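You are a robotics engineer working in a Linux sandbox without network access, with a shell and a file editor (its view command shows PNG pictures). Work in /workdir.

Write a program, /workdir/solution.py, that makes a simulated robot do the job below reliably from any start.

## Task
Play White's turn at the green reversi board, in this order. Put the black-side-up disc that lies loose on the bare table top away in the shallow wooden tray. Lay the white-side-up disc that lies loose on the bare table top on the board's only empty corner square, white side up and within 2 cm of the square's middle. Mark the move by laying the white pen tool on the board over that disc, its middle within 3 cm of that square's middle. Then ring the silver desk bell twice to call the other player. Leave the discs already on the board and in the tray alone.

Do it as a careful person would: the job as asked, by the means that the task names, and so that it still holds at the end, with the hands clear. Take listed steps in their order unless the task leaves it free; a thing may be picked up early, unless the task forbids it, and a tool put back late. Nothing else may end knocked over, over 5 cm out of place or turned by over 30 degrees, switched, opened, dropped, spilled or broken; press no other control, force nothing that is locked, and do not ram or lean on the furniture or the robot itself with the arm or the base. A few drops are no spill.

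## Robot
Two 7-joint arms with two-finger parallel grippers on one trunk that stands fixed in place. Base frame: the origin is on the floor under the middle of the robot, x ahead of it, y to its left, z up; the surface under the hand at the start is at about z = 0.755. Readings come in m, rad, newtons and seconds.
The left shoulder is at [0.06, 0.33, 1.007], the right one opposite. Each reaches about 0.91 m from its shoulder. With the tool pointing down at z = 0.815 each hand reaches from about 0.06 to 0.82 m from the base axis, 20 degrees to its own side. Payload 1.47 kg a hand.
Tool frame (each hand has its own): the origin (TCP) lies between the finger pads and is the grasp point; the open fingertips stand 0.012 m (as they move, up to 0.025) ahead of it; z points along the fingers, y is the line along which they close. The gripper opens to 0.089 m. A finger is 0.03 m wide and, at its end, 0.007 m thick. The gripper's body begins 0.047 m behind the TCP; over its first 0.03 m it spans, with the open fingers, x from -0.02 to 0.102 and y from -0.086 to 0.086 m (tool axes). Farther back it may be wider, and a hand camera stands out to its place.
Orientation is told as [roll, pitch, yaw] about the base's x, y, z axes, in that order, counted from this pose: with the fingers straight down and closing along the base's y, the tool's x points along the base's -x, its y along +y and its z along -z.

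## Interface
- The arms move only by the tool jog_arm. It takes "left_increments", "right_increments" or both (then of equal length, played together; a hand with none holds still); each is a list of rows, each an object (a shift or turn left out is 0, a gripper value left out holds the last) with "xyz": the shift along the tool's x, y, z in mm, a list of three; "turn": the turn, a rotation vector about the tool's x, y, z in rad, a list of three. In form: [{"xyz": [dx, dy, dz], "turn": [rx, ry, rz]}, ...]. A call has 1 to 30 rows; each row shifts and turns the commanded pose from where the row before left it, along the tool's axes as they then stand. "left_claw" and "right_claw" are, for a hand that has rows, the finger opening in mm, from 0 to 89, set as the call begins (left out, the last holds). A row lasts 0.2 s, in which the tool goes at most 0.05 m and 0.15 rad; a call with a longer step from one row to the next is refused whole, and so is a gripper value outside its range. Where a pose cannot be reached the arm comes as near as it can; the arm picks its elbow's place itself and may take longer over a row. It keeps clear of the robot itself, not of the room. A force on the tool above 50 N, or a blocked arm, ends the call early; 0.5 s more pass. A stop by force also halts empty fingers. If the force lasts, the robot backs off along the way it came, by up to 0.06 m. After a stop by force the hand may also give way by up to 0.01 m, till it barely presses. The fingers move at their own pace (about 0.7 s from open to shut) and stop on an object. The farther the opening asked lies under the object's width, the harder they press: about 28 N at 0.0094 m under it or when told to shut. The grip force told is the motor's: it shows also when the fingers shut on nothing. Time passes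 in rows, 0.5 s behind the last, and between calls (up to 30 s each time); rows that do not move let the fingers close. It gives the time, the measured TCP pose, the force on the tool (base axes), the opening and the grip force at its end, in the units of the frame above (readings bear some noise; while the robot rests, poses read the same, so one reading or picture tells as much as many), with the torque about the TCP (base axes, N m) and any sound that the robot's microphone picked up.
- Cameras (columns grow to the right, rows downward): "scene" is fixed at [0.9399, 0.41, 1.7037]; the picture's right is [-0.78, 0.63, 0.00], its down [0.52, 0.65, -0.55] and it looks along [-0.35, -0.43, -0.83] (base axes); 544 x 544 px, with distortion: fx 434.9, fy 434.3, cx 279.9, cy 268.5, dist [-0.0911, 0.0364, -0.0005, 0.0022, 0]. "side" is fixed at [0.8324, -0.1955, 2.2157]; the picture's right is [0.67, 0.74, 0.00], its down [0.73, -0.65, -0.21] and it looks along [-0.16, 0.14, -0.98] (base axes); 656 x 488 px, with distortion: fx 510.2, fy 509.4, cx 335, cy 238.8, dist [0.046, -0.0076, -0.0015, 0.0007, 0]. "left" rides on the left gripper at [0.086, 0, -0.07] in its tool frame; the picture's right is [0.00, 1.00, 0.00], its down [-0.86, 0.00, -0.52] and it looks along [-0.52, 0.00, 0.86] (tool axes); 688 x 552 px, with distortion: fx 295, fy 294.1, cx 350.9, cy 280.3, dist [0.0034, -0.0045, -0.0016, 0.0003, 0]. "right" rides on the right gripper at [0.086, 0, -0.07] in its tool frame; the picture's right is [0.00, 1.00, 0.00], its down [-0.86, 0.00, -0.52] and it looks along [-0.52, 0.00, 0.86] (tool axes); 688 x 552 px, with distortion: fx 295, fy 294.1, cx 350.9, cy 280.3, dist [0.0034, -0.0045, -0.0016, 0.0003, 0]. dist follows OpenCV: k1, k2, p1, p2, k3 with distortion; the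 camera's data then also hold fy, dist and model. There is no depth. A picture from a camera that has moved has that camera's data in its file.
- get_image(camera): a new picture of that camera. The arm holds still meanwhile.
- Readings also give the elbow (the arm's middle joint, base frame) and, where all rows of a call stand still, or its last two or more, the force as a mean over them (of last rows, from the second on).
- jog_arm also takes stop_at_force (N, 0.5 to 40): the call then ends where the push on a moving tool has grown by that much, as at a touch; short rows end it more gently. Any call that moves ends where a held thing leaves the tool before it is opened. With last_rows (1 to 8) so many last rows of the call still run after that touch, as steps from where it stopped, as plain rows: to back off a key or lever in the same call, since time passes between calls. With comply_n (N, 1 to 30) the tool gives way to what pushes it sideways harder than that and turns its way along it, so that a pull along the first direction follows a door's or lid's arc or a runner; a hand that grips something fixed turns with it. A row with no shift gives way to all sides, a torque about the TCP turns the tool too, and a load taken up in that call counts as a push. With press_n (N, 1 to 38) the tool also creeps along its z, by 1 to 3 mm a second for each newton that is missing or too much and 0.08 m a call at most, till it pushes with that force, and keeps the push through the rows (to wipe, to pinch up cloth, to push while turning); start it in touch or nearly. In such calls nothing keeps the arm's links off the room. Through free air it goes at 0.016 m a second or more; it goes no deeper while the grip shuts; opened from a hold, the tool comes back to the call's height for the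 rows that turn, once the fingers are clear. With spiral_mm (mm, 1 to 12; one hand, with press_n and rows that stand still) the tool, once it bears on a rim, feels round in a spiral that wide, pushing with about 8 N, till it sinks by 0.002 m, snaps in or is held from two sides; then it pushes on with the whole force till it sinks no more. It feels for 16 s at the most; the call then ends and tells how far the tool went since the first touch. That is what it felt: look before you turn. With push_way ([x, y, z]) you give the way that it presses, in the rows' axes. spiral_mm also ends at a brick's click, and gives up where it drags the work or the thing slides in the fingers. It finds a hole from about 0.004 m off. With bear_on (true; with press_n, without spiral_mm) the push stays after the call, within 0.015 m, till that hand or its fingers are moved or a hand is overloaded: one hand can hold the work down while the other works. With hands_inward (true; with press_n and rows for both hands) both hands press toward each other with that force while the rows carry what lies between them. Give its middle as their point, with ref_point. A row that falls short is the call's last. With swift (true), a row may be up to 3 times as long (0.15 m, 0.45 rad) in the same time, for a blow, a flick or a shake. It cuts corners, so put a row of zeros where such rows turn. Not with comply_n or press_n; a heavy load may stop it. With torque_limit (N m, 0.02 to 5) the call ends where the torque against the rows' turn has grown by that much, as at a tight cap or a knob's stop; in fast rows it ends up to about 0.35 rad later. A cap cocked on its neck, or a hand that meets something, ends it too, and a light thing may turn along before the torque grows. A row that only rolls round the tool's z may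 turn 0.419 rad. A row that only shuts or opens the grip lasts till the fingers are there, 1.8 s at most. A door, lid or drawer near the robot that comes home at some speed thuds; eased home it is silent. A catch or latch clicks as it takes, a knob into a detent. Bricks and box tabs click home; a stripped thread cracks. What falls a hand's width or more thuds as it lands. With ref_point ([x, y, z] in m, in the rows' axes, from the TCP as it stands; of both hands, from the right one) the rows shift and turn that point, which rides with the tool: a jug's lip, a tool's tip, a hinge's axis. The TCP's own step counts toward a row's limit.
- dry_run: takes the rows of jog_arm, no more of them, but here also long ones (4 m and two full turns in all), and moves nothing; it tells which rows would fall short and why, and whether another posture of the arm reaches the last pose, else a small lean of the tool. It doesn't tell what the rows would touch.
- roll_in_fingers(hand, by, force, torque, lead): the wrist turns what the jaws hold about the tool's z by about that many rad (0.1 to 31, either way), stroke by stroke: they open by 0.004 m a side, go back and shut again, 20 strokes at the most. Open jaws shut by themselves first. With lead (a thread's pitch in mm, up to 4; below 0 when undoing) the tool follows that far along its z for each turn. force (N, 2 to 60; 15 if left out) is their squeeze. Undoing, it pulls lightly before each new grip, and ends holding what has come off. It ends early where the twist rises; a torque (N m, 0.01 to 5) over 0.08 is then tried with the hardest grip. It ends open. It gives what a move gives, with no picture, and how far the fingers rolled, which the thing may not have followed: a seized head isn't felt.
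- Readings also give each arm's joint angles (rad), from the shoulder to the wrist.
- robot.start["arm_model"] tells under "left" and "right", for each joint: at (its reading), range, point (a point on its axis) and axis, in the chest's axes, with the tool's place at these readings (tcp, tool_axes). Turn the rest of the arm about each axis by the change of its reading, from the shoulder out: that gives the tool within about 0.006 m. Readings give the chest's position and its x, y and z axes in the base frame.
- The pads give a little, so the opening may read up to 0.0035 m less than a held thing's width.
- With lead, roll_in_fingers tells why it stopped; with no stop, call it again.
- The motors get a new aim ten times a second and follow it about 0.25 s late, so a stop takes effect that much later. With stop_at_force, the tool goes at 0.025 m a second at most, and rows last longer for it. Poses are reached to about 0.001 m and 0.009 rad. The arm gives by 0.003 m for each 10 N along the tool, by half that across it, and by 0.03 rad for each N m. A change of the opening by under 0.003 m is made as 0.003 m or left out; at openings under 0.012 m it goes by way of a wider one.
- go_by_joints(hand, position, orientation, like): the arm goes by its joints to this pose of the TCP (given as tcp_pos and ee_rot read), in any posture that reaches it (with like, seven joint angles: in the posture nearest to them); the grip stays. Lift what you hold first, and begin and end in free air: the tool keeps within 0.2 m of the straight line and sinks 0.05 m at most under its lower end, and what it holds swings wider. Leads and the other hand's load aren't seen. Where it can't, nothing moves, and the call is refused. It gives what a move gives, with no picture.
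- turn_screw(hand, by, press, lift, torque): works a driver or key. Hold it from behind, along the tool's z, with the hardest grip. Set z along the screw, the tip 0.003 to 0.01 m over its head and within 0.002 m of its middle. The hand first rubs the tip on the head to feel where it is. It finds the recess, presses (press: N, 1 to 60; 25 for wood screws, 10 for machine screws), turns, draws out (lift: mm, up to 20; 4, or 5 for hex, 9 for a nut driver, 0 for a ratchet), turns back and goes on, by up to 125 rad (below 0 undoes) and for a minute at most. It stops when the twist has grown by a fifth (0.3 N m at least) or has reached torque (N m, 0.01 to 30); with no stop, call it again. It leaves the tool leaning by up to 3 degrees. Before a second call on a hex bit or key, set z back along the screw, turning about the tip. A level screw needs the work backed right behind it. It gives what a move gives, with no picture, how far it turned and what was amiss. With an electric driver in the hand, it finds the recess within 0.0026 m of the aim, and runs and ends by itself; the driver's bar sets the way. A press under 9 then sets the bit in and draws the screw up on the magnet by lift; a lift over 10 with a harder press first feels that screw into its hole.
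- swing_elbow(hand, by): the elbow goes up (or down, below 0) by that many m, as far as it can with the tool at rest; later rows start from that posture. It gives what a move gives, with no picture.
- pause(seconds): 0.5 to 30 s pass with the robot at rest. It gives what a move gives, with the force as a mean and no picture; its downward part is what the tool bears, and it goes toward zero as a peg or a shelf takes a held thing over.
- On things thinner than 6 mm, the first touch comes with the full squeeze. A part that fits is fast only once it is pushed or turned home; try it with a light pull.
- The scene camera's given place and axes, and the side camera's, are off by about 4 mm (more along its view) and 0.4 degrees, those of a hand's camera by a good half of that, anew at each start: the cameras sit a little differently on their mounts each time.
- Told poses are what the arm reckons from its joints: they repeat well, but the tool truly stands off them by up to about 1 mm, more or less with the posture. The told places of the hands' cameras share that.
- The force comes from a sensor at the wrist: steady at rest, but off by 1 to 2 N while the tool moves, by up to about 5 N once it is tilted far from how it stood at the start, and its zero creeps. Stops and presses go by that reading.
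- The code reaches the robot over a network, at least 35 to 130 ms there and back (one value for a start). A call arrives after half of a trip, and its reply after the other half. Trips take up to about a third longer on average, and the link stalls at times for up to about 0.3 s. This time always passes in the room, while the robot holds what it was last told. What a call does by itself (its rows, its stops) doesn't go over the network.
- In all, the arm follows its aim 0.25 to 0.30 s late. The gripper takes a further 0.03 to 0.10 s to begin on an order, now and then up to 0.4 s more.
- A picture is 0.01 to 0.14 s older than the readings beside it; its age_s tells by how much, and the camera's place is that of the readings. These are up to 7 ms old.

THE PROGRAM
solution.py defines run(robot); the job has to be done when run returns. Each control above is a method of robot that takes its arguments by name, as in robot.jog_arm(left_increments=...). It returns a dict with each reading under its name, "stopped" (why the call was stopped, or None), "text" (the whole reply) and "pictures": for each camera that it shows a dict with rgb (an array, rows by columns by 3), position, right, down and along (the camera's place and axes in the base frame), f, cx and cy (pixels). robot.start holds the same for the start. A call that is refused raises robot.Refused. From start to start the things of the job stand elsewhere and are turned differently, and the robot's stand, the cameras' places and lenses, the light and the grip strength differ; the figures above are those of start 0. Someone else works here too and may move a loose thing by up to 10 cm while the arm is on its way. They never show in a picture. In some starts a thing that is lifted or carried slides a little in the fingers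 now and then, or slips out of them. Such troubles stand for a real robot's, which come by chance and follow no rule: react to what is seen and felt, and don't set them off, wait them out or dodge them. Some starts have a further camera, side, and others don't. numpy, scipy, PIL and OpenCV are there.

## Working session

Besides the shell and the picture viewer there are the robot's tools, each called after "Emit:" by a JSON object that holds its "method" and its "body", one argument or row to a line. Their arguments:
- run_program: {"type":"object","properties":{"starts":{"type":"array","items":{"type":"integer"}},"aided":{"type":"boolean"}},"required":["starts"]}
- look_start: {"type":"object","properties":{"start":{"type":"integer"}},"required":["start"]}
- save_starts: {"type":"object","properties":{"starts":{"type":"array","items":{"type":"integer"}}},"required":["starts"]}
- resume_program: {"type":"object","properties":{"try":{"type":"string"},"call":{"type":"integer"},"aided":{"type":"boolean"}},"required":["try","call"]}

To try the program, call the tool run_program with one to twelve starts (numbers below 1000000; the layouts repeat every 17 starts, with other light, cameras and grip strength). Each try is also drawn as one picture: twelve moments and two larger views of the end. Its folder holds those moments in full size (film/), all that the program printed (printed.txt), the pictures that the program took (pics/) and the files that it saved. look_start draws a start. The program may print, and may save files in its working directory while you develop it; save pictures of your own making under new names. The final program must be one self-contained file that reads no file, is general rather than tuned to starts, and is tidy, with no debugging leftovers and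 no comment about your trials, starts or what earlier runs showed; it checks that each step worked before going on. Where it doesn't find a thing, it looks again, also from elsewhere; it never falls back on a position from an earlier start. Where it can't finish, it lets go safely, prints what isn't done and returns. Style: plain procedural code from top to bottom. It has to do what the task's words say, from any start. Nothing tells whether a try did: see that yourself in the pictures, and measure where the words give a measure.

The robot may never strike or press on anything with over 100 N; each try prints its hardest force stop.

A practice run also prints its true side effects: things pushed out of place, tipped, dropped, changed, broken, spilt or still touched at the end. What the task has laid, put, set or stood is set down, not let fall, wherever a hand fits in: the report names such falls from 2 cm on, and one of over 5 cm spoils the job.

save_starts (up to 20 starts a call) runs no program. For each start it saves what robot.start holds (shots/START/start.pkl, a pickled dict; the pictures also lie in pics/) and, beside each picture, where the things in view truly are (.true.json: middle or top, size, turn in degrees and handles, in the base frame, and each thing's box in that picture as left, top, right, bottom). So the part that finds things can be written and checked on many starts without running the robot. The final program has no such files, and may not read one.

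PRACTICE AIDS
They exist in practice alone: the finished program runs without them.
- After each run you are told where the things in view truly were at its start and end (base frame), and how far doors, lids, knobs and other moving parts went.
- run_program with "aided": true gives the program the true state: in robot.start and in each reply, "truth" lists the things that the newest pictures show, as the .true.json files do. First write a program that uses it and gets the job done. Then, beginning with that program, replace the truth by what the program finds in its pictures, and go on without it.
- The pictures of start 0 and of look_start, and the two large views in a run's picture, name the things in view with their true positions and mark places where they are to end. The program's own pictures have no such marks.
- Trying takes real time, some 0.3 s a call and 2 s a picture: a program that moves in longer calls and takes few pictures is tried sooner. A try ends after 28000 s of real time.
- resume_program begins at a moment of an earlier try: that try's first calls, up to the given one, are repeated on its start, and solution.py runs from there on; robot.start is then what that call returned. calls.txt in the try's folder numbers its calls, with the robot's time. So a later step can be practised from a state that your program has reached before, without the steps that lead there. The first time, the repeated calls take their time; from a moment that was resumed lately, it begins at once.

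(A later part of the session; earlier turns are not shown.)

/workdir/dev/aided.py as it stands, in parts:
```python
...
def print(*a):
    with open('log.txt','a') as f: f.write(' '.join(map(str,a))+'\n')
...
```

View /workdir/m0.png

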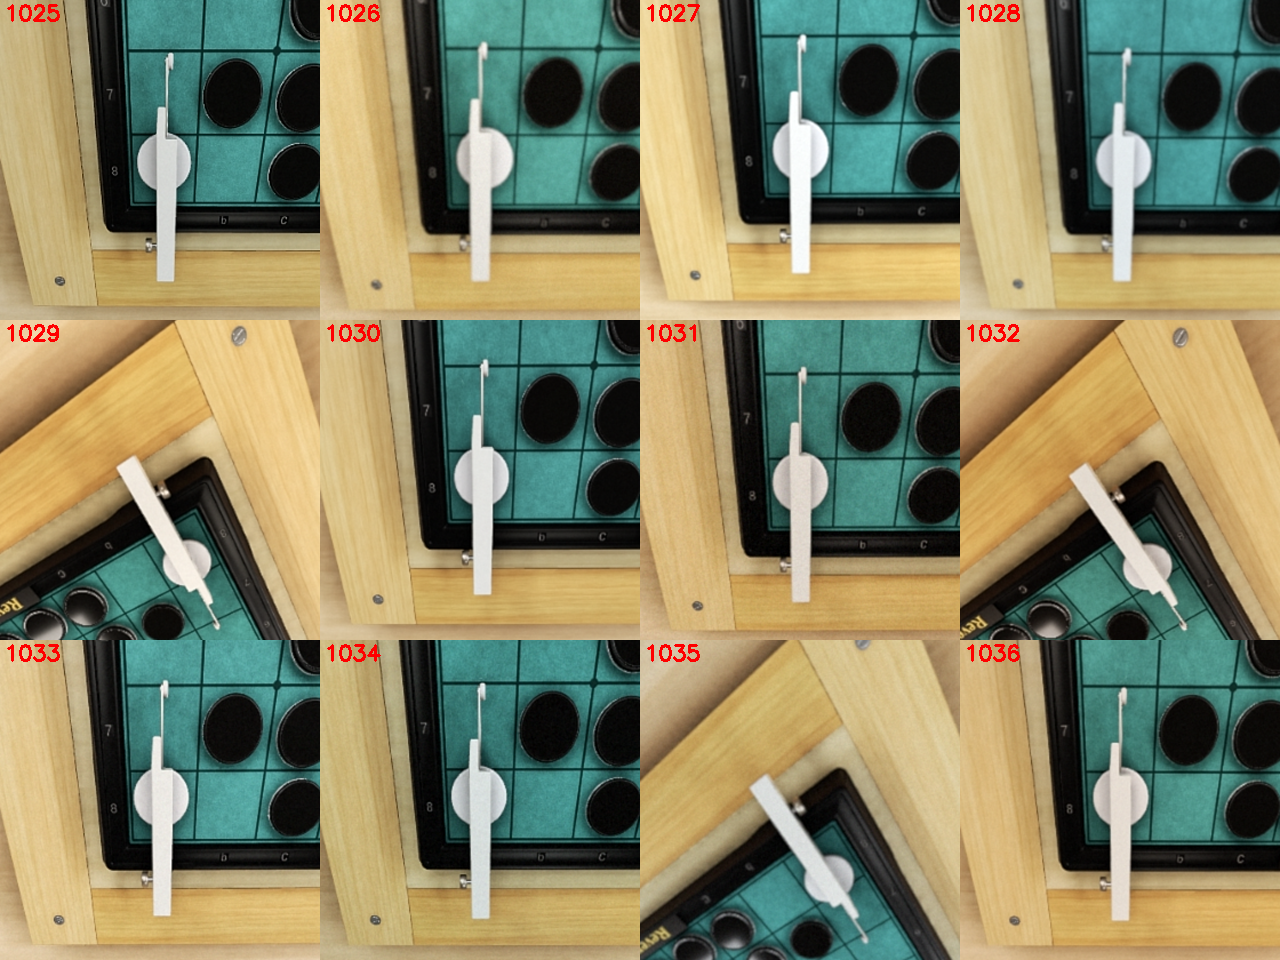

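```bash
cd /workdir && tail -20 runs/041_start1029/calls.txt; echo; tail -10 runs/041_start1030/calls.txt; ls runs/041_start1029 runs/041_start1029/film; python - <<'E'
import cv2,numpy as np,glob
fs=sorted(glob.glob('runs/041_start1032/pics/*_right.png'))
pick=[f for f in fs if int(f.split('/')[-1][:3]) in (90,94,102,104,106,122)]
print(pick)
ims=[cv2.resize(cv2.imread(f),(459,368)) for f in pick]
while len(ims)%3: ims.append(ims[0]*0)
cv2.imwrite('m1.png',np.vstack([np.hstack(ims[i:i+3]) for i in range(0,len(ims),3)]))
E
```

```text
113 151.0 s get_image
114 151.8 s jog_arm
115 151.8 s get_image
116 153.2 s jog_arm
117 155.1 s jog_arm
118 158.8 s jog_arm
119 159.5 s jog_arm
120 161.3 s jog_arm
121 162.4 s jog_arm
122 163.7 s jog_arm
123 163.7 s get_image
124 164.5 s jog_arm
125 164.6 s get_image
126 165.9 s jog_arm
127 167.4 s jog_arm
128 171.1 s jog_arm
129 172.0 s jog_arm
130 173.0 s jog_arm
131 174.1 s jog_arm
132 177.8 s jog_arm

110 153.6 s get_image
111 155.0 s jog_arm
112 156.2 s jog_arm
113 159.7 s jog_arm
114 160.5 s jog_arm
115 163.9 s jog_arm
116 164.8 s jog_arm
117 165.8 s jog_arm
118 167.0 s jog_arm
119 170.8 s jog_arm
runs/041_start1029:
calls.txt
film
film.png
pics
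printed.txt
solution.py

runs/041_start1029/film:
00_0s.png
01_12s.png
02_31s.png
03_44s.png
04_57s.png
05_77s.png
06_89s.png
07_109s.png
08_121s.png
09_138s.png
10_167s.png
11_178s.png
['runs/041_start1032/pics/094_right.png', 'runs/041_start1032/pics/102_right.png', 'runs/041_start1032/pics/122_right.png']
```

View /workdir/m1.png

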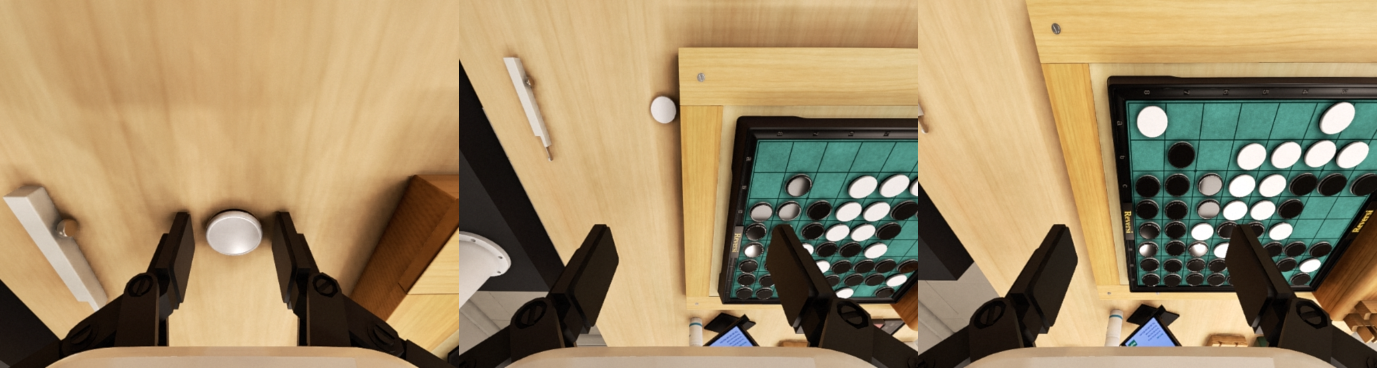

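```bash
cd /workdir && cat > solution.py <<'E'
def run(robot):
    s = robot.start
    print(s.get('stopped'), s.get('heard'), s['left_tcp_pos'], s['left_ft_force'])
E
```

```text
(no output)
```

Emit:
{"method": "resume_program", "body": {
  "try": "041_start1029",
  "call": 120
}}

```text
start 1029: the program ran to its end; ended at 161 s after 0 calls; force stops 0; side effects: none; picture: runs/042_start1029/film.png
truly, at the start (base frame, m): reversi disc middle [0.328, 0.127, 0.728], turned 163.0 degrees; disc tray top [0.545, 0.15, 0.729], turned -90.0 degrees; reversi disc middle [0.406, 0.021, 0.728], turned 176.0 degrees; board square a eight top [0.603, -0.103, 0.778], turned -90.0 degrees; pen tool middle [0.257, -0.073, 0.73], turned -90.0 degrees; reversi board middle [0.75, -0.25, 0.769], turned -90.0 degrees; bell plunger middle [0.74, 0.12, 0.783], slid to -0.0 (shut 0.0, open 0.005); reversi disc middle [0.602, -0.189, 0.781], turned 78.0 degrees; reversi disc middle [0.601, -0.228, 0.781], turned -171.0 degrees; reversi disc middle [0.645, -0.143, 0.781], turned 179.0 degrees; reversi disc middle [0.643, -0.187, 0.781], turned -70.0 degrees; reversi disc middle [0.604, -0.271, 0.781], turned -60.0 degrees; reversi disc middle [0.644, -0.23, 0.781], turned 41.0 degrees; reversi disc middle [0.601, -0.313, 0.781], turned -23.0 degrees; reversi disc middle [0.645, -0.269, 0.781], turned 115.0 degrees; reversi disc middle [0.687, -0.186, 0.781], turned 142.0 degrees
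truly, at the end (base frame, m): reversi disc middle [0.569, 0.151, 0.733], turned 163.0 degrees; disc tray top [0.545, 0.15, 0.729], turned -90.0 degrees; reversi disc middle [0.609, -0.103, 0.781], turned 175.0 degrees; board square a eight top [0.603, -0.103, 0.778], turned -90.0 degrees; pen tool middle [0.598, -0.1, 0.79], turned 0.0 degrees; reversi board middle [0.75, -0.25, 0.769], turned -90.0 degrees; bell plunger middle [0.74, 0.12, 0.783], slid to -0.0 (shut 0.0, open 0.005); desk bell middle [0.74, 0.12, 0.749], turned -90.0 degrees; zero key middle [0.85, 0.213, 0.746], slid to -0.0 (shut 0.0, open 0.002); count key middle [0.848, 0.243, 0.746], slid to -0.0 (shut 0.0, open 0.003); visitor counter middle [0.865, 0.235, 0.734], turned -78.0 degrees; reversi disc middle [0.562, 0.1, 0.733], turned 10.0 degrees; reversi disc middle [0.563, 0.2, 0.733], turned -90.0 degrees; disc tray middle [0.545, 0.15, 0.733], turned -90.0 degrees; reversi disc middle [0.817, -0.099, 0.781], turned -16.0 degrees; reversi disc middle [0.529, 0.15, 0.733], turned -40.0 degrees
truly, parts that move: bell plunger slides from 0 (shut) to 5 (open) mm: -0 at the start, -0 to 4.7 on the way, -0 at the end; zero key slides from 0 (shut) to 2 (open) mm: -0 at the start, -0 to -0 on the way, -0 at the end; count key slides from 0 (shut) to 3 (open) mm: -0 at the start, -0 to -0 on the way, -0 at the end
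None None [0.7387, 0.1207, 0.8731] [0.2, 0.1, -0.1]
```

Emit:
{"method": "resume_program", "body": {
  "try": "041_start1029",
  "call": 118
}}

```text
start 1029: the program ran to its end; ended at 159 s after 0 calls; force stops 0; side effects: bell plunger is still touched; picture: runs/043_start1029/film.png
truly, at the start (base frame, m): reversi disc middle [0.328, 0.127, 0.728], turned 163.0 degrees; disc tray top [0.545, 0.15, 0.729], turned -90.0 degrees; reversi disc middle [0.406, 0.021, 0.728], turned 176.0 degrees; board square a eight top [0.603, -0.103, 0.778], turned -90.0 degrees; pen tool middle [0.257, -0.073, 0.73], turned -90.0 degrees; reversi board middle [0.75, -0.25, 0.769], turned -90.0 degrees; bell plunger middle [0.74, 0.12, 0.783], slid to -0.0 (shut 0.0, open 0.005); reversi disc middle [0.602, -0.189, 0.781], turned 78.0 degrees; reversi disc middle [0.601, -0.228, 0.781], turned -171.0 degrees; reversi disc middle [0.645, -0.143, 0.781], turned 179.0 degrees; reversi disc middle [0.643, -0.187, 0.781], turned -70.0 degrees; reversi disc middle [0.604, -0.271, 0.781], turned -60.0 degrees; reversi disc middle [0.644, -0.23, 0.781], turned 41.0 degrees; reversi disc middle [0.601, -0.313, 0.781], turned -23.0 degrees; reversi disc middle [0.645, -0.269, 0.781], turned 115.0 degrees; reversi disc middle [0.687, -0.186, 0.781], turned 142.0 degrees
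truly, at the end (base frame, m): reversi disc middle [0.569, 0.151, 0.733], turned 163.0 degrees; disc tray top [0.545, 0.15, 0.729], turned -90.0 degrees; reversi disc middle [0.609, -0.103, 0.781], turned 175.0 degrees; board square a eight top [0.603, -0.103, 0.778], turned -90.0 degrees; pen tool middle [0.598, -0.1, 0.79], turned 0.0 degrees; reversi board middle [0.75, -0.25, 0.769], turned -90.0 degrees; bell plunger middle [0.74, 0.12, 0.778], slid to 0.0047 (shut 0.0, open 0.005); desk bell middle [0.74, 0.12, 0.749], turned -90.0 degrees; zero key middle [0.85, 0.213, 0.746], slid to -0.0 (shut 0.0, open 0.002); count key middle [0.848, 0.243, 0.746], slid to -0.0 (shut 0.0, open 0.003); visitor counter middle [0.865, 0.235, 0.734], turned -78.0 degrees; reversi disc middle [0.562, 0.1, 0.733], turned 10.0 degrees; reversi disc middle [0.563, 0.2, 0.733], turned -90.0 degrees; disc tray middle [0.545, 0.15, 0.733], turned -90.0 degrees; reversi disc middle [0.529, 0.15, 0.733], turned -40.0 degrees; reversi disc middle [0.817, -0.099, 0.781], turned -16.0 degrees
truly, parts that move: bell plunger slides from 0 (shut) to 5 (open) mm: -0 at the start, -0 to 4.7 on the way, 4.7 at the end; zero key slides from 0 (shut) to 2 (open) mm: -0 at the start, -0 to -0 on the way, -0 at the end; count key slides from 0 (shut) to 3 (open) mm: -0 at the start, -0 to -0 on the way, -0 at the end
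stopped in row 16 (left hand): the force on the tool changed by as much as was asked; the commanded pose now lies on the row's line, as far along as the tool got click [0.7396, 0.121, 0.8063] [0.1, 0.0, 1.4]
```

```bash
cd /workdir && cp dev/main_v9.py solution.py && md5sum solution.py
```

```text
9f3f2c15b3da7398ce4833680f0d9b30  solution.py
```

Emit:
{"method": "run_program", "body": {
  "starts": [1037,1038,1039,1040,1041,1042,1043,1044,1045,1046,1047,1048]
}}

```text
start 1037: the program ran to its end; ended at 182 s after 123 calls; force stops 0; side effects: none; picture: runs/044_start1037/film.png
truly, at the start (base frame, m): reversi disc middle [0.369, 0.165, 0.728], turned 121.0 degrees; disc tray top [0.545, 0.2, 0.729], turned -90.0 degrees; reversi disc middle [0.416, 0.051, 0.728], turned 37.0 degrees; board square a eight top [0.603, -0.053, 0.778], turned -90.0 degrees; pen tool middle [0.353, -0.011, 0.73], turned -90.0 degrees; reversi board middle [0.75, -0.2, 0.769], turned -90.0 degrees; bell plunger middle [0.74, 0.17, 0.783], slid to -0.0 (shut 0.0, open 0.005); reversi disc middle [0.602, -0.139, 0.781], turned 78.0 degrees; reversi disc middle [0.601, -0.178, 0.781], turned -171.0 degrees; reversi disc middle [0.563, 0.25, 0.733], turned -90.0 degrees; reversi disc middle [0.604, -0.221, 0.781], turned -60.0 degrees; reversi disc middle [0.529, 0.2, 0.733], turned -40.0 degrees; reversi disc middle [0.643, -0.137, 0.781], turned -70.0 degrees; reversi disc middle [0.645, -0.093, 0.781], turned 179.0 degrees; reversi disc middle [0.644, -0.18, 0.781], turned 41.0 degrees; disc tray middle [0.545, 0.2, 0.733], turned -90.0 degrees
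truly, at the end (base frame, m): reversi disc middle [0.568, 0.199, 0.733], turned 121.0 degrees; disc tray top [0.545, 0.2, 0.729], turned -90.0 degrees; reversi disc middle [0.61, -0.053, 0.781], turned 38.0 degrees; board square a eight top [0.603, -0.053, 0.778], turned -90.0 degrees; pen tool middle [0.599, -0.05, 0.79], turned 0.0 degrees; reversi board middle [0.75, -0.2, 0.769], turned -90.0 degrees; bell plunger middle [0.741, 0.17, 0.783], slid to -0.0 (shut 0.0, open 0.005); hand gel cap middle [0.508, -0.58, 0.805], turned -70.0 degrees; hand gel bottle middle [0.508, -0.58, 0.764], turned -70.0 degrees; tablet middle [0.608, -0.607, 0.801], turned -118.0 degrees; tablet stand middle [0.608, -0.607, 0.775], turned -118.0 degrees; reversi disc middle [0.605, -0.349, 0.781], turned 88.0 degrees; black clock key middle [0.352, -0.846, 0.779], slid to -0.0 (shut 0.0, open 0.004); reversi disc middle [0.603, -0.304, 0.781], turned 51.0 degrees; reversi disc middle [0.646, -0.35, 0.781], turned -77.0 degrees; reversi disc middle [0.601, -0.263, 0.781], turned -23.0 degrees
truly, parts that move: bell plunger slides from 0 (shut) to 5 (open) mm: -0 at the start, -0 to 4.8 on the way, -0 at the end; zero key slides from 0 (shut) to 2 (open) mm: -0 at the start, -0 to -0 on the way, -0 at the end; count key slides from 0 (shut) to 3 (open) mm: -0 at the start, -0 to -0 on the way, -0 at the end; black clock key slides from 0 (shut) to 4 (open) mm: -0 at the start, -0 to -0 on the way, -0 at the end
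White's turn is played.

start 1038: the program ran to its end; ended at 172 s after 111 calls; force stops 0; side effects: none; picture: runs/044_start1038/film.png
truly, at the start (base frame, m): reversi disc middle [0.371, 0.164, 0.728], turned 162.0 degrees; disc tray top [0.545, 0.2, 0.729], turned -90.0 degrees; reversi disc middle [0.395, 0.056, 0.728], turned 80.0 degrees; board square a eight top [0.603, -0.053, 0.778], turned -90.0 degrees; pen tool middle [0.333, -0.013, 0.73], turned -90.0 degrees; reversi board middle [0.75, -0.2, 0.769], turned -90.0 degrees; bell plunger middle [0.74, 0.17, 0.783], slid to -0.0 (shut 0.0, open 0.005); reversi disc middle [0.602, -0.139, 0.781], turned 78.0 degrees; reversi disc middle [0.601, -0.178, 0.781], turned -171.0 degrees; reversi disc middle [0.604, -0.221, 0.781], turned -60.0 degrees; reversi disc middle [0.601, -0.263, 0.781], turned -23.0 degrees; reversi disc middle [0.643, -0.137, 0.781], turned -70.0 degrees; reversi disc middle [0.644, -0.18, 0.781], turned 41.0 degrees; reversi disc middle [0.645, -0.093, 0.781], turned 179.0 degrees; reversi disc middle [0.645, -0.219, 0.781], turned 115.0 degrees; reversi disc middle [0.603, -0.304, 0.781], turned 51.0 degrees
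truly, at the end (base frame, m): reversi disc middle [0.568, 0.199, 0.733], turned 162.0 degrees; disc tray top [0.545, 0.2, 0.729], turned -90.0 degrees; reversi disc middle [0.609, -0.053, 0.781], turned 80.0 degrees; board square a eight top [0.603, -0.053, 0.778], turned -90.0 degrees; pen tool middle [0.599, -0.048, 0.79], turned 0.0 degrees; reversi board middle [0.75, -0.2, 0.769], turned -90.0 degrees; bell plunger middle [0.74, 0.17, 0.783], slid to -0.0 (shut 0.0, open 0.005); hand gel cap middle [0.508, -0.58, 0.805], turned -70.0 degrees; hand gel bottle middle [0.508, -0.58, 0.764], turned -70.0 degrees; tablet middle [0.608, -0.607, 0.801], turned -118.0 degrees; tablet stand middle [0.608, -0.607, 0.775], turned -118.0 degrees; reversi disc middle [0.605, -0.349, 0.781], turned 88.0 degrees; black clock key middle [0.352, -0.846, 0.779], slid to -0.0 (shut 0.0, open 0.004); reversi disc middle [0.603, -0.304, 0.781], turned 51.0 degrees; reversi disc middle [0.646, -0.35, 0.781], turned -77.0 degrees; reversi disc middle [0.601, -0.263, 0.781], turned -23.0 degrees
truly, parts that move: bell plunger slides from 0 (shut) to 5 (open) mm: -0 at the start, -0 to 4.8 on the way, -0 at the end; black clock key slides from 0 (shut) to 4 (open) mm: -0 at the start, -0 to -0 on the way, -0 at the end; zero key slides from 0 (shut) to 2 (open) mm: -0 at the start, -0 to -0 on the way, -0 at the end; count key slides from 0 (shut) to 3 (open) mm: -0 at the start, -0 to -0 on the way, -0 at the end
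White's turn is played.

start 1039: the program ran to its end; ended at 173 s after 122 calls; force stops 0; side effects: none; picture: runs/044_start1039/film.png
truly, at the start (base frame, m): reversi disc middle [0.349, 0.104, 0.728], turned -145.0 degrees; disc tray top [0.545, 0.2, 0.729], turned -90.0 degrees; reversi disc middle [0.39, 0.05, 0.728], turned -90.0 degrees; board square a eight top [0.603, -0.053, 0.778], turned -90.0 degrees; pen tool middle [0.315, -0.026, 0.73], turned -90.0 degrees; reversi board middle [0.75, -0.2, 0.769], turned -90.0 degrees; bell plunger middle [0.74, 0.17, 0.783], slid to -0.0 (shut 0.0, open 0.005); reversi disc middle [0.602, -0.139, 0.781], turned 78.0 degrees; reversi disc middle [0.601, -0.178, 0.781], turned -171.0 degrees; reversi disc middle [0.645, -0.093, 0.781], turned 179.0 degrees; reversi disc middle [0.643, -0.137, 0.781], turned -70.0 degrees; reversi disc middle [0.604, -0.221, 0.781], turned -60.0 degrees; reversi disc middle [0.644, -0.18, 0.781], turned 41.0 degrees; reversi disc middle [0.687, -0.136, 0.781], turned 142.0 degrees; reversi disc middle [0.645, -0.219, 0.781], turned 115.0 degrees; reversi disc middle [0.601, -0.263, 0.781], turned -23.0 degrees
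truly, at the end (base frame, m): reversi disc middle [0.568, 0.199, 0.733], turned -146.0 degrees; disc tray top [0.545, 0.2, 0.729], turned -90.0 degrees; reversi disc middle [0.607, -0.055, 0.781], turned -90.0 degrees; board square a eight top [0.603, -0.053, 0.778], turned -90.0 degrees; pen tool middle [0.597, -0.048, 0.79], turned 0.0 degrees; reversi board middle [0.75, -0.2, 0.769], turned -90.0 degrees; bell plunger middle [0.74, 0.17, 0.783], slid to -0.0 (shut 0.0, open 0.005); hand gel cap middle [0.508, -0.58, 0.805], turned -70.0 degrees; hand gel bottle middle [0.508, -0.58, 0.764], turned -70.0 degrees; tablet middle [0.608, -0.607, 0.801], turned -118.0 degrees; tablet stand middle [0.608, -0.607, 0.775], turned -118.0 degrees; reversi disc middle [0.605, -0.349, 0.781], turned 88.0 degrees; black clock key middle [0.352, -0.846, 0.779], slid to -0.0 (shut 0.0, open 0.004); reversi disc middle [0.603, -0.304, 0.781], turned 51.0 degrees; reversi disc middle [0.646, -0.35, 0.781], turned -77.0 degrees; reversi disc middle [0.601, -0.263, 0.781], turned -23.0 degrees
truly, parts that move: bell plunger slides from 0 (shut) to 5 (open) mm: -0 at the start, -0 to 4.8 on the way, -0 at the end; black clock key slides from 0 (shut) to 4 (open) mm: -0 at the start, -0 to -0 on the way, -0 at the end; zero key slides from 0 (shut) to 2 (open) mm: -0 at the start, -0 to -0 on the way, -0 at the end; count key slides from 0 (shut) to 3 (open) mm: -0 at the start, -0 to -0 on the way, -0 at the end
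White's turn is played.

start 1040: the program ran to its end; ended at 186 s after 125 calls; force stops 0; side effects: none; picture: runs/044_start1040/film.png
truly, at the start (base frame, m): reversi disc middle [0.312, 0.094, 0.728], turned 158.0 degrees; disc tray top [0.545, 0.15, 0.729], turned -90.0 degrees; reversi disc middle [0.39, 0.0, 0.728], turned -90.0 degrees; board square a eight top [0.603, -0.103, 0.778], turned -90.0 degrees; pen tool middle [0.294, -0.071, 0.73], turned -90.0 degrees; reversi board middle [0.75, -0.25, 0.769], turned -90.0 degrees; bell plunger middle [0.74, 0.12, 0.783], slid to -0.0 (shut 0.0, open 0.005); reversi disc middle [0.563, 0.2, 0.733], turned -90.0 degrees; reversi disc middle [0.529, 0.15, 0.733], turned -40.0 degrees; disc tray middle [0.545, 0.15, 0.733], turned -90.0 degrees; reversi disc middle [0.602, -0.189, 0.781], turned 78.0 degrees; reversi disc middle [0.601, -0.228, 0.781], turned -171.0 degrees; reversi disc middle [0.645, -0.143, 0.781], turned 179.0 degrees; reversi disc middle [0.562, 0.1, 0.733], turned 10.0 degrees; reversi disc middle [0.643, -0.187, 0.781], turned -70.0 degrees; reversi disc middle [0.604, -0.271, 0.781], turned -60.0 degrees
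truly, at the end (base frame, m): reversi disc middle [0.569, 0.151, 0.733], turned 157.0 degrees; disc tray top [0.545, 0.15, 0.729], turned -90.0 degrees; reversi disc middle [0.61, -0.105, 0.781], turned -90.0 degrees; board square a eight top [0.603, -0.103, 0.778], turned -90.0 degrees; pen tool middle [0.599, -0.099, 0.79], turned 0.0 degrees; reversi board middle [0.75, -0.25, 0.769], turned -90.0 degrees; bell plunger middle [0.74, 0.12, 0.783], slid to -0.0 (shut 0.0, open 0.005); hand gel cap middle [0.508, -0.63, 0.805], turned -70.0 degrees; hand gel bottle middle [0.508, -0.63, 0.764], turned -70.0 degrees; tablet middle [0.608, -0.657, 0.801], turned -118.0 degrees; reversi disc middle [0.605, -0.399, 0.781], turned 88.0 degrees; reversi disc middle [0.603, -0.354, 0.781], turned 51.0 degrees; tablet stand middle [0.608, -0.657, 0.775], turned -118.0 degrees; reversi disc middle [0.646, -0.4, 0.781], turned -77.0 degrees; reversi disc middle [0.601, -0.313, 0.781], turned -23.0 degrees; reversi disc middle [0.645, -0.357, 0.781], turned 14.0 degrees
truly, parts that move: bell plunger slides from 0 (shut) to 5 (open) mm: -0 at the start, -0 to 4.9 on the way, -0 at the end; zero key slides from 0 (shut) to 2 (open) mm: -0 at the start, -0 to -0 on the way, -0 at the end; count key slides from 0 (shut) to 3 (open) mm: -0 at the start, -0 to -0 on the way, -0 at the end
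White's turn is played.

start 1041: the program ran to its end; ended at 200 s after 138 calls; force stops 0; side effects: none; picture: runs/044_start1041/film.png
truly, at the start (base frame, m): reversi disc middle [0.371, 0.109, 0.728], turned -50.0 degrees; disc tray top [0.595, 0.15, 0.729], turned -90.0 degrees; reversi disc middle [0.464, 0.026, 0.728], turned 43.0 degrees; board square a eight top [0.653, -0.103, 0.778], turned -90.0 degrees; pen tool middle [0.344, -0.071, 0.73], turned -90.0 degrees; reversi board middle [0.8, -0.25, 0.769], turned -90.0 degrees; bell plunger middle [0.79, 0.12, 0.783], slid to -0.0 (shut 0.0, open 0.005); reversi disc middle [0.613, 0.2, 0.733], turned -90.0 degrees; reversi disc middle [0.652, -0.189, 0.781], turned 78.0 degrees; reversi disc middle [0.651, -0.228, 0.781], turned -171.0 degrees; reversi disc middle [0.579, 0.15, 0.733], turned -40.0 degrees; disc tray middle [0.595, 0.15, 0.733], turned -90.0 degrees; reversi disc middle [0.654, -0.271, 0.781], turned -60.0 degrees; reversi disc middle [0.651, -0.313, 0.781], turned -23.0 degrees; reversi disc middle [0.693, -0.187, 0.781], turned -70.0 degrees; reversi disc middle [0.695, -0.143, 0.781], turned 179.0 degrees
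truly, at the end (base frame, m): reversi disc middle [0.62, 0.149, 0.733], turned -53.0 degrees; disc tray top [0.595, 0.15, 0.729], turned -90.0 degrees; reversi disc middle [0.659, -0.101, 0.781], turned 51.0 degrees; board square a eight top [0.653, -0.103, 0.778], turned -90.0 degrees; pen tool middle [0.647, -0.1, 0.79], turned 0.0 degrees; reversi board middle [0.8, -0.25, 0.769], turned -90.0 degrees; bell plunger middle [0.791, 0.12, 0.783], slid to -0.0 (shut 0.0, open 0.005); hand gel cap middle [0.558, -0.63, 0.805], turned -70.0 degrees; hand gel bottle middle [0.558, -0.63, 0.764], turned -70.0 degrees; tablet middle [0.658, -0.657, 0.801], turned -118.0 degrees; reversi disc middle [0.655, -0.399, 0.781], turned 88.0 degrees; reversi disc middle [0.653, -0.354, 0.781], turned 51.0 degrees; tablet stand middle [0.658, -0.657, 0.775], turned -118.0 degrees; reversi disc middle [0.651, -0.313, 0.781], turned -23.0 degrees; reversi disc middle [0.696, -0.4, 0.781], turned -77.0 degrees; reversi disc middle [0.695, -0.357, 0.781], turned 14.0 degrees
truly, parts that move: bell plunger slides from 0 (shut) to 5 (open) mm: -0 at the start, -0 to 4.8 on the way, -0 at the end; zero key slides from 0 (shut) to 2 (open) mm: -0 at the start, -0 to -0 on the way, -0 at the end; count key slides from 0 (shut) to 3 (open) mm: -0 at the start, -0 to -0 on the way, -0 at the end
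White's turn is played.

start 1042: the program ran to its end; ended at 195 s after 140 calls; force stops 0; side effects: none; picture: runs/044_start1042/film.png
truly, at the start (base frame, m): reversi disc middle [0.448, 0.172, 0.728], turned -108.0 degrees; disc tray top [0.595, 0.2, 0.729], turned -90.0 degrees; reversi disc middle [0.443, 0.027, 0.728], turned -19.0 degrees; board square a eight top [0.653, -0.053, 0.778], turned -90.0 degrees; pen tool middle [0.372, -0.011, 0.73], turned -90.0 degrees; reversi board middle [0.8, -0.2, 0.769], turned -90.0 degrees; bell plunger middle [0.79, 0.17, 0.783], slid to -0.0 (shut 0.0, open 0.005); reversi disc middle [0.652, -0.139, 0.781], turned 78.0 degrees; reversi disc middle [0.651, -0.178, 0.781], turned -171.0 degrees; reversi disc middle [0.695, -0.093, 0.781], turned 179.0 degrees; reversi disc middle [0.693, -0.137, 0.781], turned -70.0 degrees; reversi disc middle [0.654, -0.221, 0.781], turned -60.0 degrees; reversi disc middle [0.694, -0.18, 0.781], turned 41.0 degrees; reversi disc middle [0.651, -0.263, 0.781], turned -23.0 degrees; reversi disc middle [0.695, -0.219, 0.781], turned 115.0 degrees; reversi disc middle [0.737, -0.136, 0.781], turned 142.0 degrees
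truly, at the end (base frame, m): reversi disc middle [0.617, 0.199, 0.733], turned -112.0 degrees; disc tray top [0.595, 0.2, 0.729], turned -90.0 degrees; reversi disc middle [0.657, -0.052, 0.781], turned -20.0 degrees; board square a eight top [0.653, -0.053, 0.778], turned -90.0 degrees; pen tool middle [0.648, -0.048, 0.79], turned 0.0 degrees; reversi board middle [0.8, -0.2, 0.769], turned -90.0 degrees; bell plunger middle [0.791, 0.17, 0.783], slid to -0.0 (shut 0.0, open 0.005); hand gel cap middle [0.558, -0.58, 0.805], turned -70.0 degrees; hand gel bottle middle [0.558, -0.58, 0.764], turned -70.0 degrees; tablet middle [0.658, -0.607, 0.801], turned -118.0 degrees; black clock key middle [0.402, -0.846, 0.779], slid to -0.0 (shut 0.0, open 0.004); tablet stand middle [0.658, -0.607, 0.775], turned -118.0 degrees; reversi disc middle [0.655, -0.349, 0.781], turned 88.0 degrees; reversi disc middle [0.653, -0.304, 0.781], turned 51.0 degrees; reversi disc middle [0.696, -0.35, 0.781], turned -77.0 degrees; reversi disc middle [0.651, -0.263, 0.781], turned -23.0 degrees
truly, parts that move: bell plunger slides from 0 (shut) to 5 (open) mm: -0 at the start, -0 to 4.8 on the way, -0 at the end; black clock key slides from 0 (shut) to 4 (open) mm: -0 at the start, -0 to -0 on the way, -0 at the end; zero key slides from 0 (shut) to 2 (open) mm: -0 at the start, -0 to -0 on the way, -0 at the end; count key slides from 0 (shut) to 3 (open) mm: -0 at the start, -0 to -0 on the way, -0 at the end
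White's turn is played.

start 1043: the program ran to its end; ended at 192 s after 123 calls; force stops 0; side effects: none; picture: runs/044_start1043/film.png
truly, at the start (base frame, m): reversi disc middle [0.377, 0.124, 0.728], turned 132.0 degrees; disc tray top [0.595, 0.15, 0.729], turned -90.0 degrees; reversi disc middle [0.44, 0.0, 0.728], turned -90.0 degrees; board square a eight top [0.653, -0.103, 0.778], turned -90.0 degrees; pen tool middle [0.323, -0.063, 0.73], turned -90.0 degrees; reversi board middle [0.8, -0.25, 0.769], turned -90.0 degrees; bell plunger middle [0.79, 0.12, 0.783], slid to -0.0 (shut 0.0, open 0.005); reversi disc middle [0.651, -0.228, 0.781], turned -171.0 degrees; reversi disc middle [0.652, -0.189, 0.781], turned 78.0 degrees; reversi disc middle [0.654, -0.271, 0.781], turned -60.0 degrees; reversi disc middle [0.651, -0.313, 0.781], turned -23.0 degrees; reversi disc middle [0.694, -0.23, 0.781], turned 41.0 degrees; reversi disc middle [0.693, -0.187, 0.781], turned -70.0 degrees; reversi disc middle [0.695, -0.269, 0.781], turned 115.0 degrees; reversi disc middle [0.695, -0.143, 0.781], turned 179.0 degrees; reversi disc middle [0.653, -0.354, 0.781], turned 51.0 degrees
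truly, at the end (base frame, m): reversi disc middle [0.618, 0.15, 0.733], turned 132.0 degrees; disc tray top [0.595, 0.15, 0.729], turned -90.0 degrees; reversi disc middle [0.66, -0.103, 0.781], turned -90.0 degrees; board square a eight top [0.653, -0.103, 0.778], turned -90.0 degrees; pen tool middle [0.649, -0.1, 0.79], turned 0.0 degrees; reversi board middle [0.8, -0.25, 0.769], turned -90.0 degrees; bell plunger middle [0.792, 0.119, 0.783], slid to -0.0 (shut 0.0, open 0.005); hand gel cap middle [0.558, -0.63, 0.805], turned -70.0 degrees; hand gel bottle middle [0.558, -0.63, 0.764], turned -70.0 degrees; tablet middle [0.658, -0.657, 0.801], turned -118.0 degrees; reversi disc middle [0.655, -0.399, 0.781], turned 88.0 degrees; reversi disc middle [0.653, -0.354, 0.781], turned 51.0 degrees; tablet stand middle [0.658, -0.657, 0.775], turned -118.0 degrees; tablet volume minus key middle [0.682, -0.703, 0.839], slid to -0.0 (shut 0.0, open 0.001); reversi disc middle [0.651, -0.313, 0.781], turned -23.0 degrees; reversi disc middle [0.696, -0.4, 0.781], turned -77.0 degrees
truly, parts that move: bell plunger slides from 0 (shut) to 5 (open) mm: -0 at the start, -0 to 4.8 on the way, -0 at the end; black clock key slides from 0 (shut) to 4 (open) mm: -0 at the start, -0 to -0 on the way, -0 at the end; zero key slides from 0 (shut) to 2 (open) mm: -0 at the start, -0 to -0 on the way, -0 at the end; count key slides from 0 (shut) to 3 (open) mm: -0 at the start, -0 to -0 on the way, -0 at the end; tablet volume minus key slides from 0 (shut) to 1 (open) mm: -0 at the start, -0 to -0 on the way, -0 at the end
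White's turn is played.

start 1044: the program ran to its end; ended at 176 s after 113 calls; force stops 0; side effects: none; picture: runs/044_start1044/film.png
truly, at the start (base frame, m): reversi disc middle [0.39, 0.11, 0.728], turned -90.0 degrees; disc tray top [0.545, 0.15, 0.729], turned -90.0 degrees; reversi disc middle [0.425, 0.032, 0.728], turned -82.0 degrees; board square a eight top [0.603, -0.103, 0.778], turned -90.0 degrees; pen tool middle [0.353, -0.051, 0.73], turned -90.0 degrees; reversi board middle [0.75, -0.25, 0.769], turned -90.0 degrees; bell plunger middle [0.74, 0.12, 0.783], slid to -0.0 (shut 0.0, open 0.005); reversi disc middle [0.529, 0.15, 0.733], turned -40.0 degrees; reversi disc middle [0.602, -0.189, 0.781], turned 78.0 degrees; reversi disc middle [0.563, 0.2, 0.733], turned -90.0 degrees; disc tray middle [0.545, 0.15, 0.733], turned -90.0 degrees; reversi disc middle [0.601, -0.228, 0.781], turned -171.0 degrees; reversi disc middle [0.645, -0.143, 0.781], turned 179.0 degrees; reversi disc middle [0.643, -0.187, 0.781], turned -70.0 degrees; reversi disc middle [0.562, 0.1, 0.733], turned 10.0 degrees; reversi disc middle [0.604, -0.271, 0.781], turned -60.0 degrees
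truly, at the end (base frame, m): reversi disc middle [0.568, 0.151, 0.733], turned -90.0 degrees; disc tray top [0.545, 0.15, 0.729], turned -90.0 degrees; reversi disc middle [0.61, -0.102, 0.781], turned -82.0 degrees; board square a eight top [0.603, -0.103, 0.778], turned -90.0 degrees; pen tool middle [0.601, -0.098, 0.79], turned 0.0 degrees; reversi board middle [0.75, -0.25, 0.769], turned -90.0 degrees; bell plunger middle [0.741, 0.12, 0.783], slid to -0.0 (shut 0.0, open 0.005); hand gel cap middle [0.508, -0.63, 0.805], turned -70.0 degrees; hand gel bottle middle [0.508, -0.63, 0.764], turned -70.0 degrees; tablet middle [0.608, -0.657, 0.801], turned -118.0 degrees; reversi disc middle [0.605, -0.399, 0.781], turned 88.0 degrees; reversi disc middle [0.603, -0.354, 0.781], turned 51.0 degrees; tablet stand middle [0.608, -0.657, 0.775], turned -118.0 degrees; reversi disc middle [0.646, -0.4, 0.781], turned -77.0 degrees; reversi disc middle [0.601, -0.313, 0.781], turned -23.0 degrees; reversi disc middle [0.645, -0.357, 0.781], turned 14.0 degrees
truly, parts that move: bell plunger slides from 0 (shut) to 5 (open) mm: -0 at the start, -0 to 4.7 on the way, -0 at the end; zero key slides from 0 (shut) to 2 (open) mm: -0 at the start, -0 to -0 on the way, -0 at the end; count key slides from 0 (shut) to 3 (open) mm: -0 at the start, -0 to -0 on the way, -0 at the end
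White's turn is played.

start 1045: the program ran to its end; ended at 203 s after 148 calls; force stops 0; side effects: none; picture: runs/044_start1045/film.png
truly, at the start (base frame, m): reversi disc middle [0.353, 0.021, 0.728], turned -146.0 degrees; disc tray top [0.545, 0.1, 0.729], turned -90.0 degrees; reversi disc middle [0.415, -0.051, 0.728], turned -136.0 degrees; board square a eight top [0.603, -0.153, 0.778], turned -90.0 degrees; pen tool middle [0.338, -0.113, 0.73], turned -90.0 degrees; reversi board middle [0.75, -0.3, 0.769], turned -90.0 degrees; bell plunger middle [0.74, 0.07, 0.783], slid to -0.0 (shut 0.0, open 0.005); reversi disc middle [0.602, -0.239, 0.781], turned 78.0 degrees; reversi disc middle [0.601, -0.278, 0.781], turned -171.0 degrees; reversi disc middle [0.645, -0.193, 0.781], turned 179.0 degrees; reversi disc middle [0.643, -0.237, 0.781], turned -70.0 degrees; reversi disc middle [0.604, -0.321, 0.781], turned -60.0 degrees; reversi disc middle [0.644, -0.28, 0.781], turned 41.0 degrees; reversi disc middle [0.529, 0.1, 0.733], turned -40.0 degrees; reversi disc middle [0.601, -0.363, 0.781], turned -23.0 degrees; reversi disc middle [0.645, -0.319, 0.781], turned 115.0 degrees
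truly, at the end (base frame, m): reversi disc middle [0.568, 0.102, 0.733], turned -145.0 degrees; disc tray top [0.545, 0.1, 0.729], turned -90.0 degrees; reversi disc middle [0.611, -0.153, 0.781], turned -136.0 degrees; board square a eight top [0.603, -0.153, 0.778], turned -90.0 degrees; pen tool middle [0.597, -0.148, 0.79], turned 0.0 degrees; reversi board middle [0.75, -0.3, 0.769], turned -90.0 degrees; bell plunger middle [0.74, 0.07, 0.783], slid to -0.0 (shut 0.0, open 0.005); hand gel cap middle [0.508, -0.68, 0.805], turned -70.0 degrees; hand gel bottle middle [0.508, -0.68, 0.764], turned -70.0 degrees; reversi disc middle [0.605, -0.449, 0.781], turned 88.0 degrees; reversi disc middle [0.603, -0.404, 0.781], turned 51.0 degrees; reversi disc middle [0.601, -0.363, 0.781], turned -23.0 degrees; reversi disc middle [0.646, -0.45, 0.781], turned -77.0 degrees; tablet middle [0.608, -0.707, 0.801], turned -118.0 degrees; reversi disc middle [0.645, -0.407, 0.781], turned 14.0 degrees; reversi disc middle [0.604, -0.321, 0.781], turned -60.0 degrees
truly, parts that move: bell plunger slides from 0 (shut) to 5 (open) mm: -0 at the start, -0 to 4.8 on the way, -0 at the end; zero key slides from 0 (shut) to 2 (open) mm: -0 at the start, -0 to -0 on the way, -0 at the end; count key slides from 0 (shut) to 3 (open) mm: -0 at the start, -0 to -0 on the way, -0 at the end
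White's turn is played.

start 1046: the program ran to its end; ended at 173 s after 123 calls; force stops 0; side effects: none; picture: runs/044_start1046/film.png
truly, at the start (base frame, m): reversi disc middle [0.328, 0.127, 0.728], turned 163.0 degrees; disc tray top [0.545, 0.15, 0.729], turned -90.0 degrees; reversi disc middle [0.406, 0.021, 0.728], turned 176.0 degrees; board square a eight top [0.603, -0.103, 0.778], turned -90.0 degrees; pen tool middle [0.257, -0.073, 0.73], turned -90.0 degrees; reversi board middle [0.75, -0.25, 0.769], turned -90.0 degrees; bell plunger middle [0.74, 0.12, 0.783], slid to -0.0 (shut 0.0, open 0.005); reversi disc middle [0.602, -0.189, 0.781], turned 78.0 degrees; reversi disc middle [0.601, -0.228, 0.781], turned -171.0 degrees; reversi disc middle [0.604, -0.271, 0.781], turned -60.0 degrees; reversi disc middle [0.645, -0.143, 0.781], turned 179.0 degrees; reversi disc middle [0.643, -0.187, 0.781], turned -70.0 degrees; reversi disc middle [0.644, -0.23, 0.781], turned 41.0 degrees; reversi disc middle [0.601, -0.313, 0.781], turned -23.0 degrees; reversi disc middle [0.645, -0.269, 0.781], turned 115.0 degrees; reversi disc middle [0.529, 0.15, 0.733], turned -40.0 degrees
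truly, at the end (base frame, m): reversi disc middle [0.568, 0.151, 0.733], turned 163.0 degrees; disc tray top [0.545, 0.15, 0.729], turned -90.0 degrees; reversi disc middle [0.61, -0.104, 0.781], turned 176.0 degrees; board square a eight top [0.603, -0.103, 0.778], turned -90.0 degrees; pen tool middle [0.6, -0.1, 0.79], turned 0.0 degrees; reversi board middle [0.75, -0.25, 0.769], turned -90.0 degrees; bell plunger middle [0.74, 0.12, 0.783], slid to -0.0 (shut 0.0, open 0.005); hand gel cap middle [0.508, -0.63, 0.805], turned -70.0 degrees; hand gel bottle middle [0.508, -0.63, 0.764], turned -70.0 degrees; tablet middle [0.608, -0.657, 0.801], turned -118.0 degrees; reversi disc middle [0.605, -0.399, 0.781], turned 88.0 degrees; reversi disc middle [0.603, -0.354, 0.781], turned 51.0 degrees; tablet stand middle [0.608, -0.657, 0.775], turned -118.0 degrees; reversi disc middle [0.646, -0.4, 0.781], turned -77.0 degrees; reversi disc middle [0.601, -0.313, 0.781], turned -23.0 degrees; reversi disc middle [0.645, -0.357, 0.781], turned 14.0 degrees
truly, parts that move: bell plunger slides from 0 (shut) to 5 (open) mm: -0 at the start, -0 to 4.9 on the way, -0 at the end; zero key slides from 0 (shut) to 2 (open) mm: -0 at the start, -0 to -0 on the way, -0 at the end; count key slides from 0 (shut) to 3 (open) mm: -0 at the start, -0 to -0 on the way, -0 at the end
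White's turn is played.

start 1047: the program ran to its end; ended at 172 s after 130 calls; force stops 0; side effects: none; picture: runs/044_start1047/film.png
truly, at the start (base frame, m): reversi disc middle [0.381, 0.132, 0.728], turned 2.0 degrees; disc tray top [0.545, 0.15, 0.729], turned -90.0 degrees; reversi disc middle [0.448, 0.031, 0.728], turned 123.0 degrees; board square a eight top [0.603, -0.103, 0.778], turned -90.0 degrees; pen tool middle [0.276, -0.07, 0.73], turned -90.0 degrees; reversi board middle [0.75, -0.25, 0.769], turned -90.0 degrees; bell plunger middle [0.74, 0.12, 0.783], slid to -0.0 (shut 0.0, open 0.005); reversi disc middle [0.602, -0.189, 0.781], turned 78.0 degrees; reversi disc middle [0.601, -0.228, 0.781], turned -171.0 degrees; reversi disc middle [0.604, -0.271, 0.781], turned -60.0 degrees; reversi disc middle [0.643, -0.187, 0.781], turned -70.0 degrees; reversi disc middle [0.601, -0.313, 0.781], turned -23.0 degrees; reversi disc middle [0.645, -0.143, 0.781], turned 179.0 degrees; reversi disc middle [0.644, -0.23, 0.781], turned 41.0 degrees; reversi disc middle [0.645, -0.269, 0.781], turned 115.0 degrees; reversi disc middle [0.603, -0.354, 0.781], turned 51.0 degrees
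truly, at the end (base frame, m): reversi disc middle [0.567, 0.151, 0.733], turned 2.0 degrees; disc tray top [0.545, 0.15, 0.729], turned -90.0 degrees; reversi disc middle [0.611, -0.103, 0.781], turned 113.0 degrees; board square a eight top [0.603, -0.103, 0.778], turned -90.0 degrees; pen tool middle [0.598, -0.101, 0.79], turned 0.0 degrees; reversi board middle [0.75, -0.25, 0.769], turned -90.0 degrees; bell plunger middle [0.741, 0.12, 0.783], slid to -0.0 (shut 0.0, open 0.005); hand gel cap middle [0.508, -0.63, 0.805], turned -70.0 degrees; hand gel bottle middle [0.508, -0.63, 0.764], turned -70.0 degrees; tablet middle [0.608, -0.657, 0.801], turned -118.0 degrees; reversi disc middle [0.605, -0.399, 0.781], turned 88.0 degrees; reversi disc middle [0.603, -0.354, 0.781], turned 51.0 degrees; tablet volume minus key middle [0.632, -0.703, 0.839], slid to -0.0 (shut 0.0, open 0.001); tablet stand middle [0.608, -0.657, 0.775], turned -118.0 degrees; reversi disc middle [0.646, -0.4, 0.781], turned -77.0 degrees; reversi disc middle [0.601, -0.313, 0.781], turned -23.0 degrees
truly, parts that move: bell plunger slides from 0 (shut) to 5 (open) mm: -0 at the start, -0 to 4.9 on the way, -0 at the end; tablet volume minus key slides from 0 (shut) to 1 (open) mm: -0 at the start, -0 to -0 on the way, -0 at the end; zero key slides from 0 (shut) to 2 (open) mm: -0 at the start, -0 to -0 on the way, -0 at the end; count key slides from 0 (shut) to 3 (open) mm: -0 at the start, -0 to -0 on the way, -0 at the end
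White's turn is played.

start 1048: the program ran to its end; ended at 176 s after 117 calls; force stops 0; side effects: none; picture: runs/044_start1048/film.png
truly, at the start (base frame, m): reversi disc middle [0.416, 0.129, 0.728], turned -177.0 degrees; disc tray top [0.545, 0.15, 0.729], turned -90.0 degrees; reversi disc middle [0.394, -0.019, 0.728], turned 109.0 degrees; board square a eight top [0.603, -0.103, 0.778], turned -90.0 degrees; pen tool middle [0.277, -0.058, 0.73], turned -90.0 degrees; reversi board middle [0.75, -0.25, 0.769], turned -90.0 degrees; bell plunger middle [0.74, 0.12, 0.783], slid to -0.0 (shut 0.0, open 0.005); reversi disc middle [0.602, -0.189, 0.781], turned 78.0 degrees; reversi disc middle [0.645, -0.143, 0.781], turned 179.0 degrees; reversi disc middle [0.643, -0.187, 0.781], turned -70.0 degrees; reversi disc middle [0.601, -0.228, 0.781], turned -171.0 degrees; reversi disc middle [0.644, -0.23, 0.781], turned 41.0 degrees; reversi disc middle [0.687, -0.186, 0.781], turned 142.0 degrees; reversi disc middle [0.604, -0.271, 0.781], turned -60.0 degrees; reversi disc middle [0.691, -0.228, 0.781], turned -144.0 degrees; reversi disc middle [0.645, -0.269, 0.781], turned 115.0 degrees
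truly, at the end (base frame, m): reversi disc middle [0.568, 0.148, 0.733], turned -177.0 degrees; disc tray top [0.545, 0.15, 0.729], turned -90.0 degrees; reversi disc middle [0.609, -0.104, 0.781], turned 109.0 degrees; board square a eight top [0.603, -0.103, 0.778], turned -90.0 degrees; pen tool middle [0.597, -0.1, 0.79], turned 0.0 degrees; reversi board middle [0.75, -0.25, 0.769], turned -90.0 degrees; bell plunger middle [0.74, 0.12, 0.783], slid to -0.0 (shut 0.0, open 0.005); hand gel cap middle [0.508, -0.63, 0.805], turned -70.0 degrees; hand gel bottle middle [0.508, -0.63, 0.764], turned -70.0 degrees; tablet middle [0.608, -0.657, 0.801], turned -118.0 degrees; reversi disc middle [0.605, -0.399, 0.781], turned 88.0 degrees; reversi disc middle [0.603, -0.354, 0.781], turned 51.0 degrees; tablet stand middle [0.608, -0.657, 0.775], turned -118.0 degrees; reversi disc middle [0.646, -0.4, 0.781], turned -77.0 degrees; reversi disc middle [0.601, -0.313, 0.781], turned -23.0 degrees; reversi disc middle [0.645, -0.357, 0.781], turned 14.0 degrees
truly, parts that move: bell plunger slides from 0 (shut) to 5 (open) mm: -0 at the start, -0 to 4.7 on the way, -0 at the end; zero key slides from 0 (shut) to 2 (open) mm: -0 at the start, -0 to -0 on the way, -0 at the end; count key slides from 0 (shut) to 3 (open) mm: -0 at the start, -0 to -0 on the way, -0 at the end
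White's turn is played.
```

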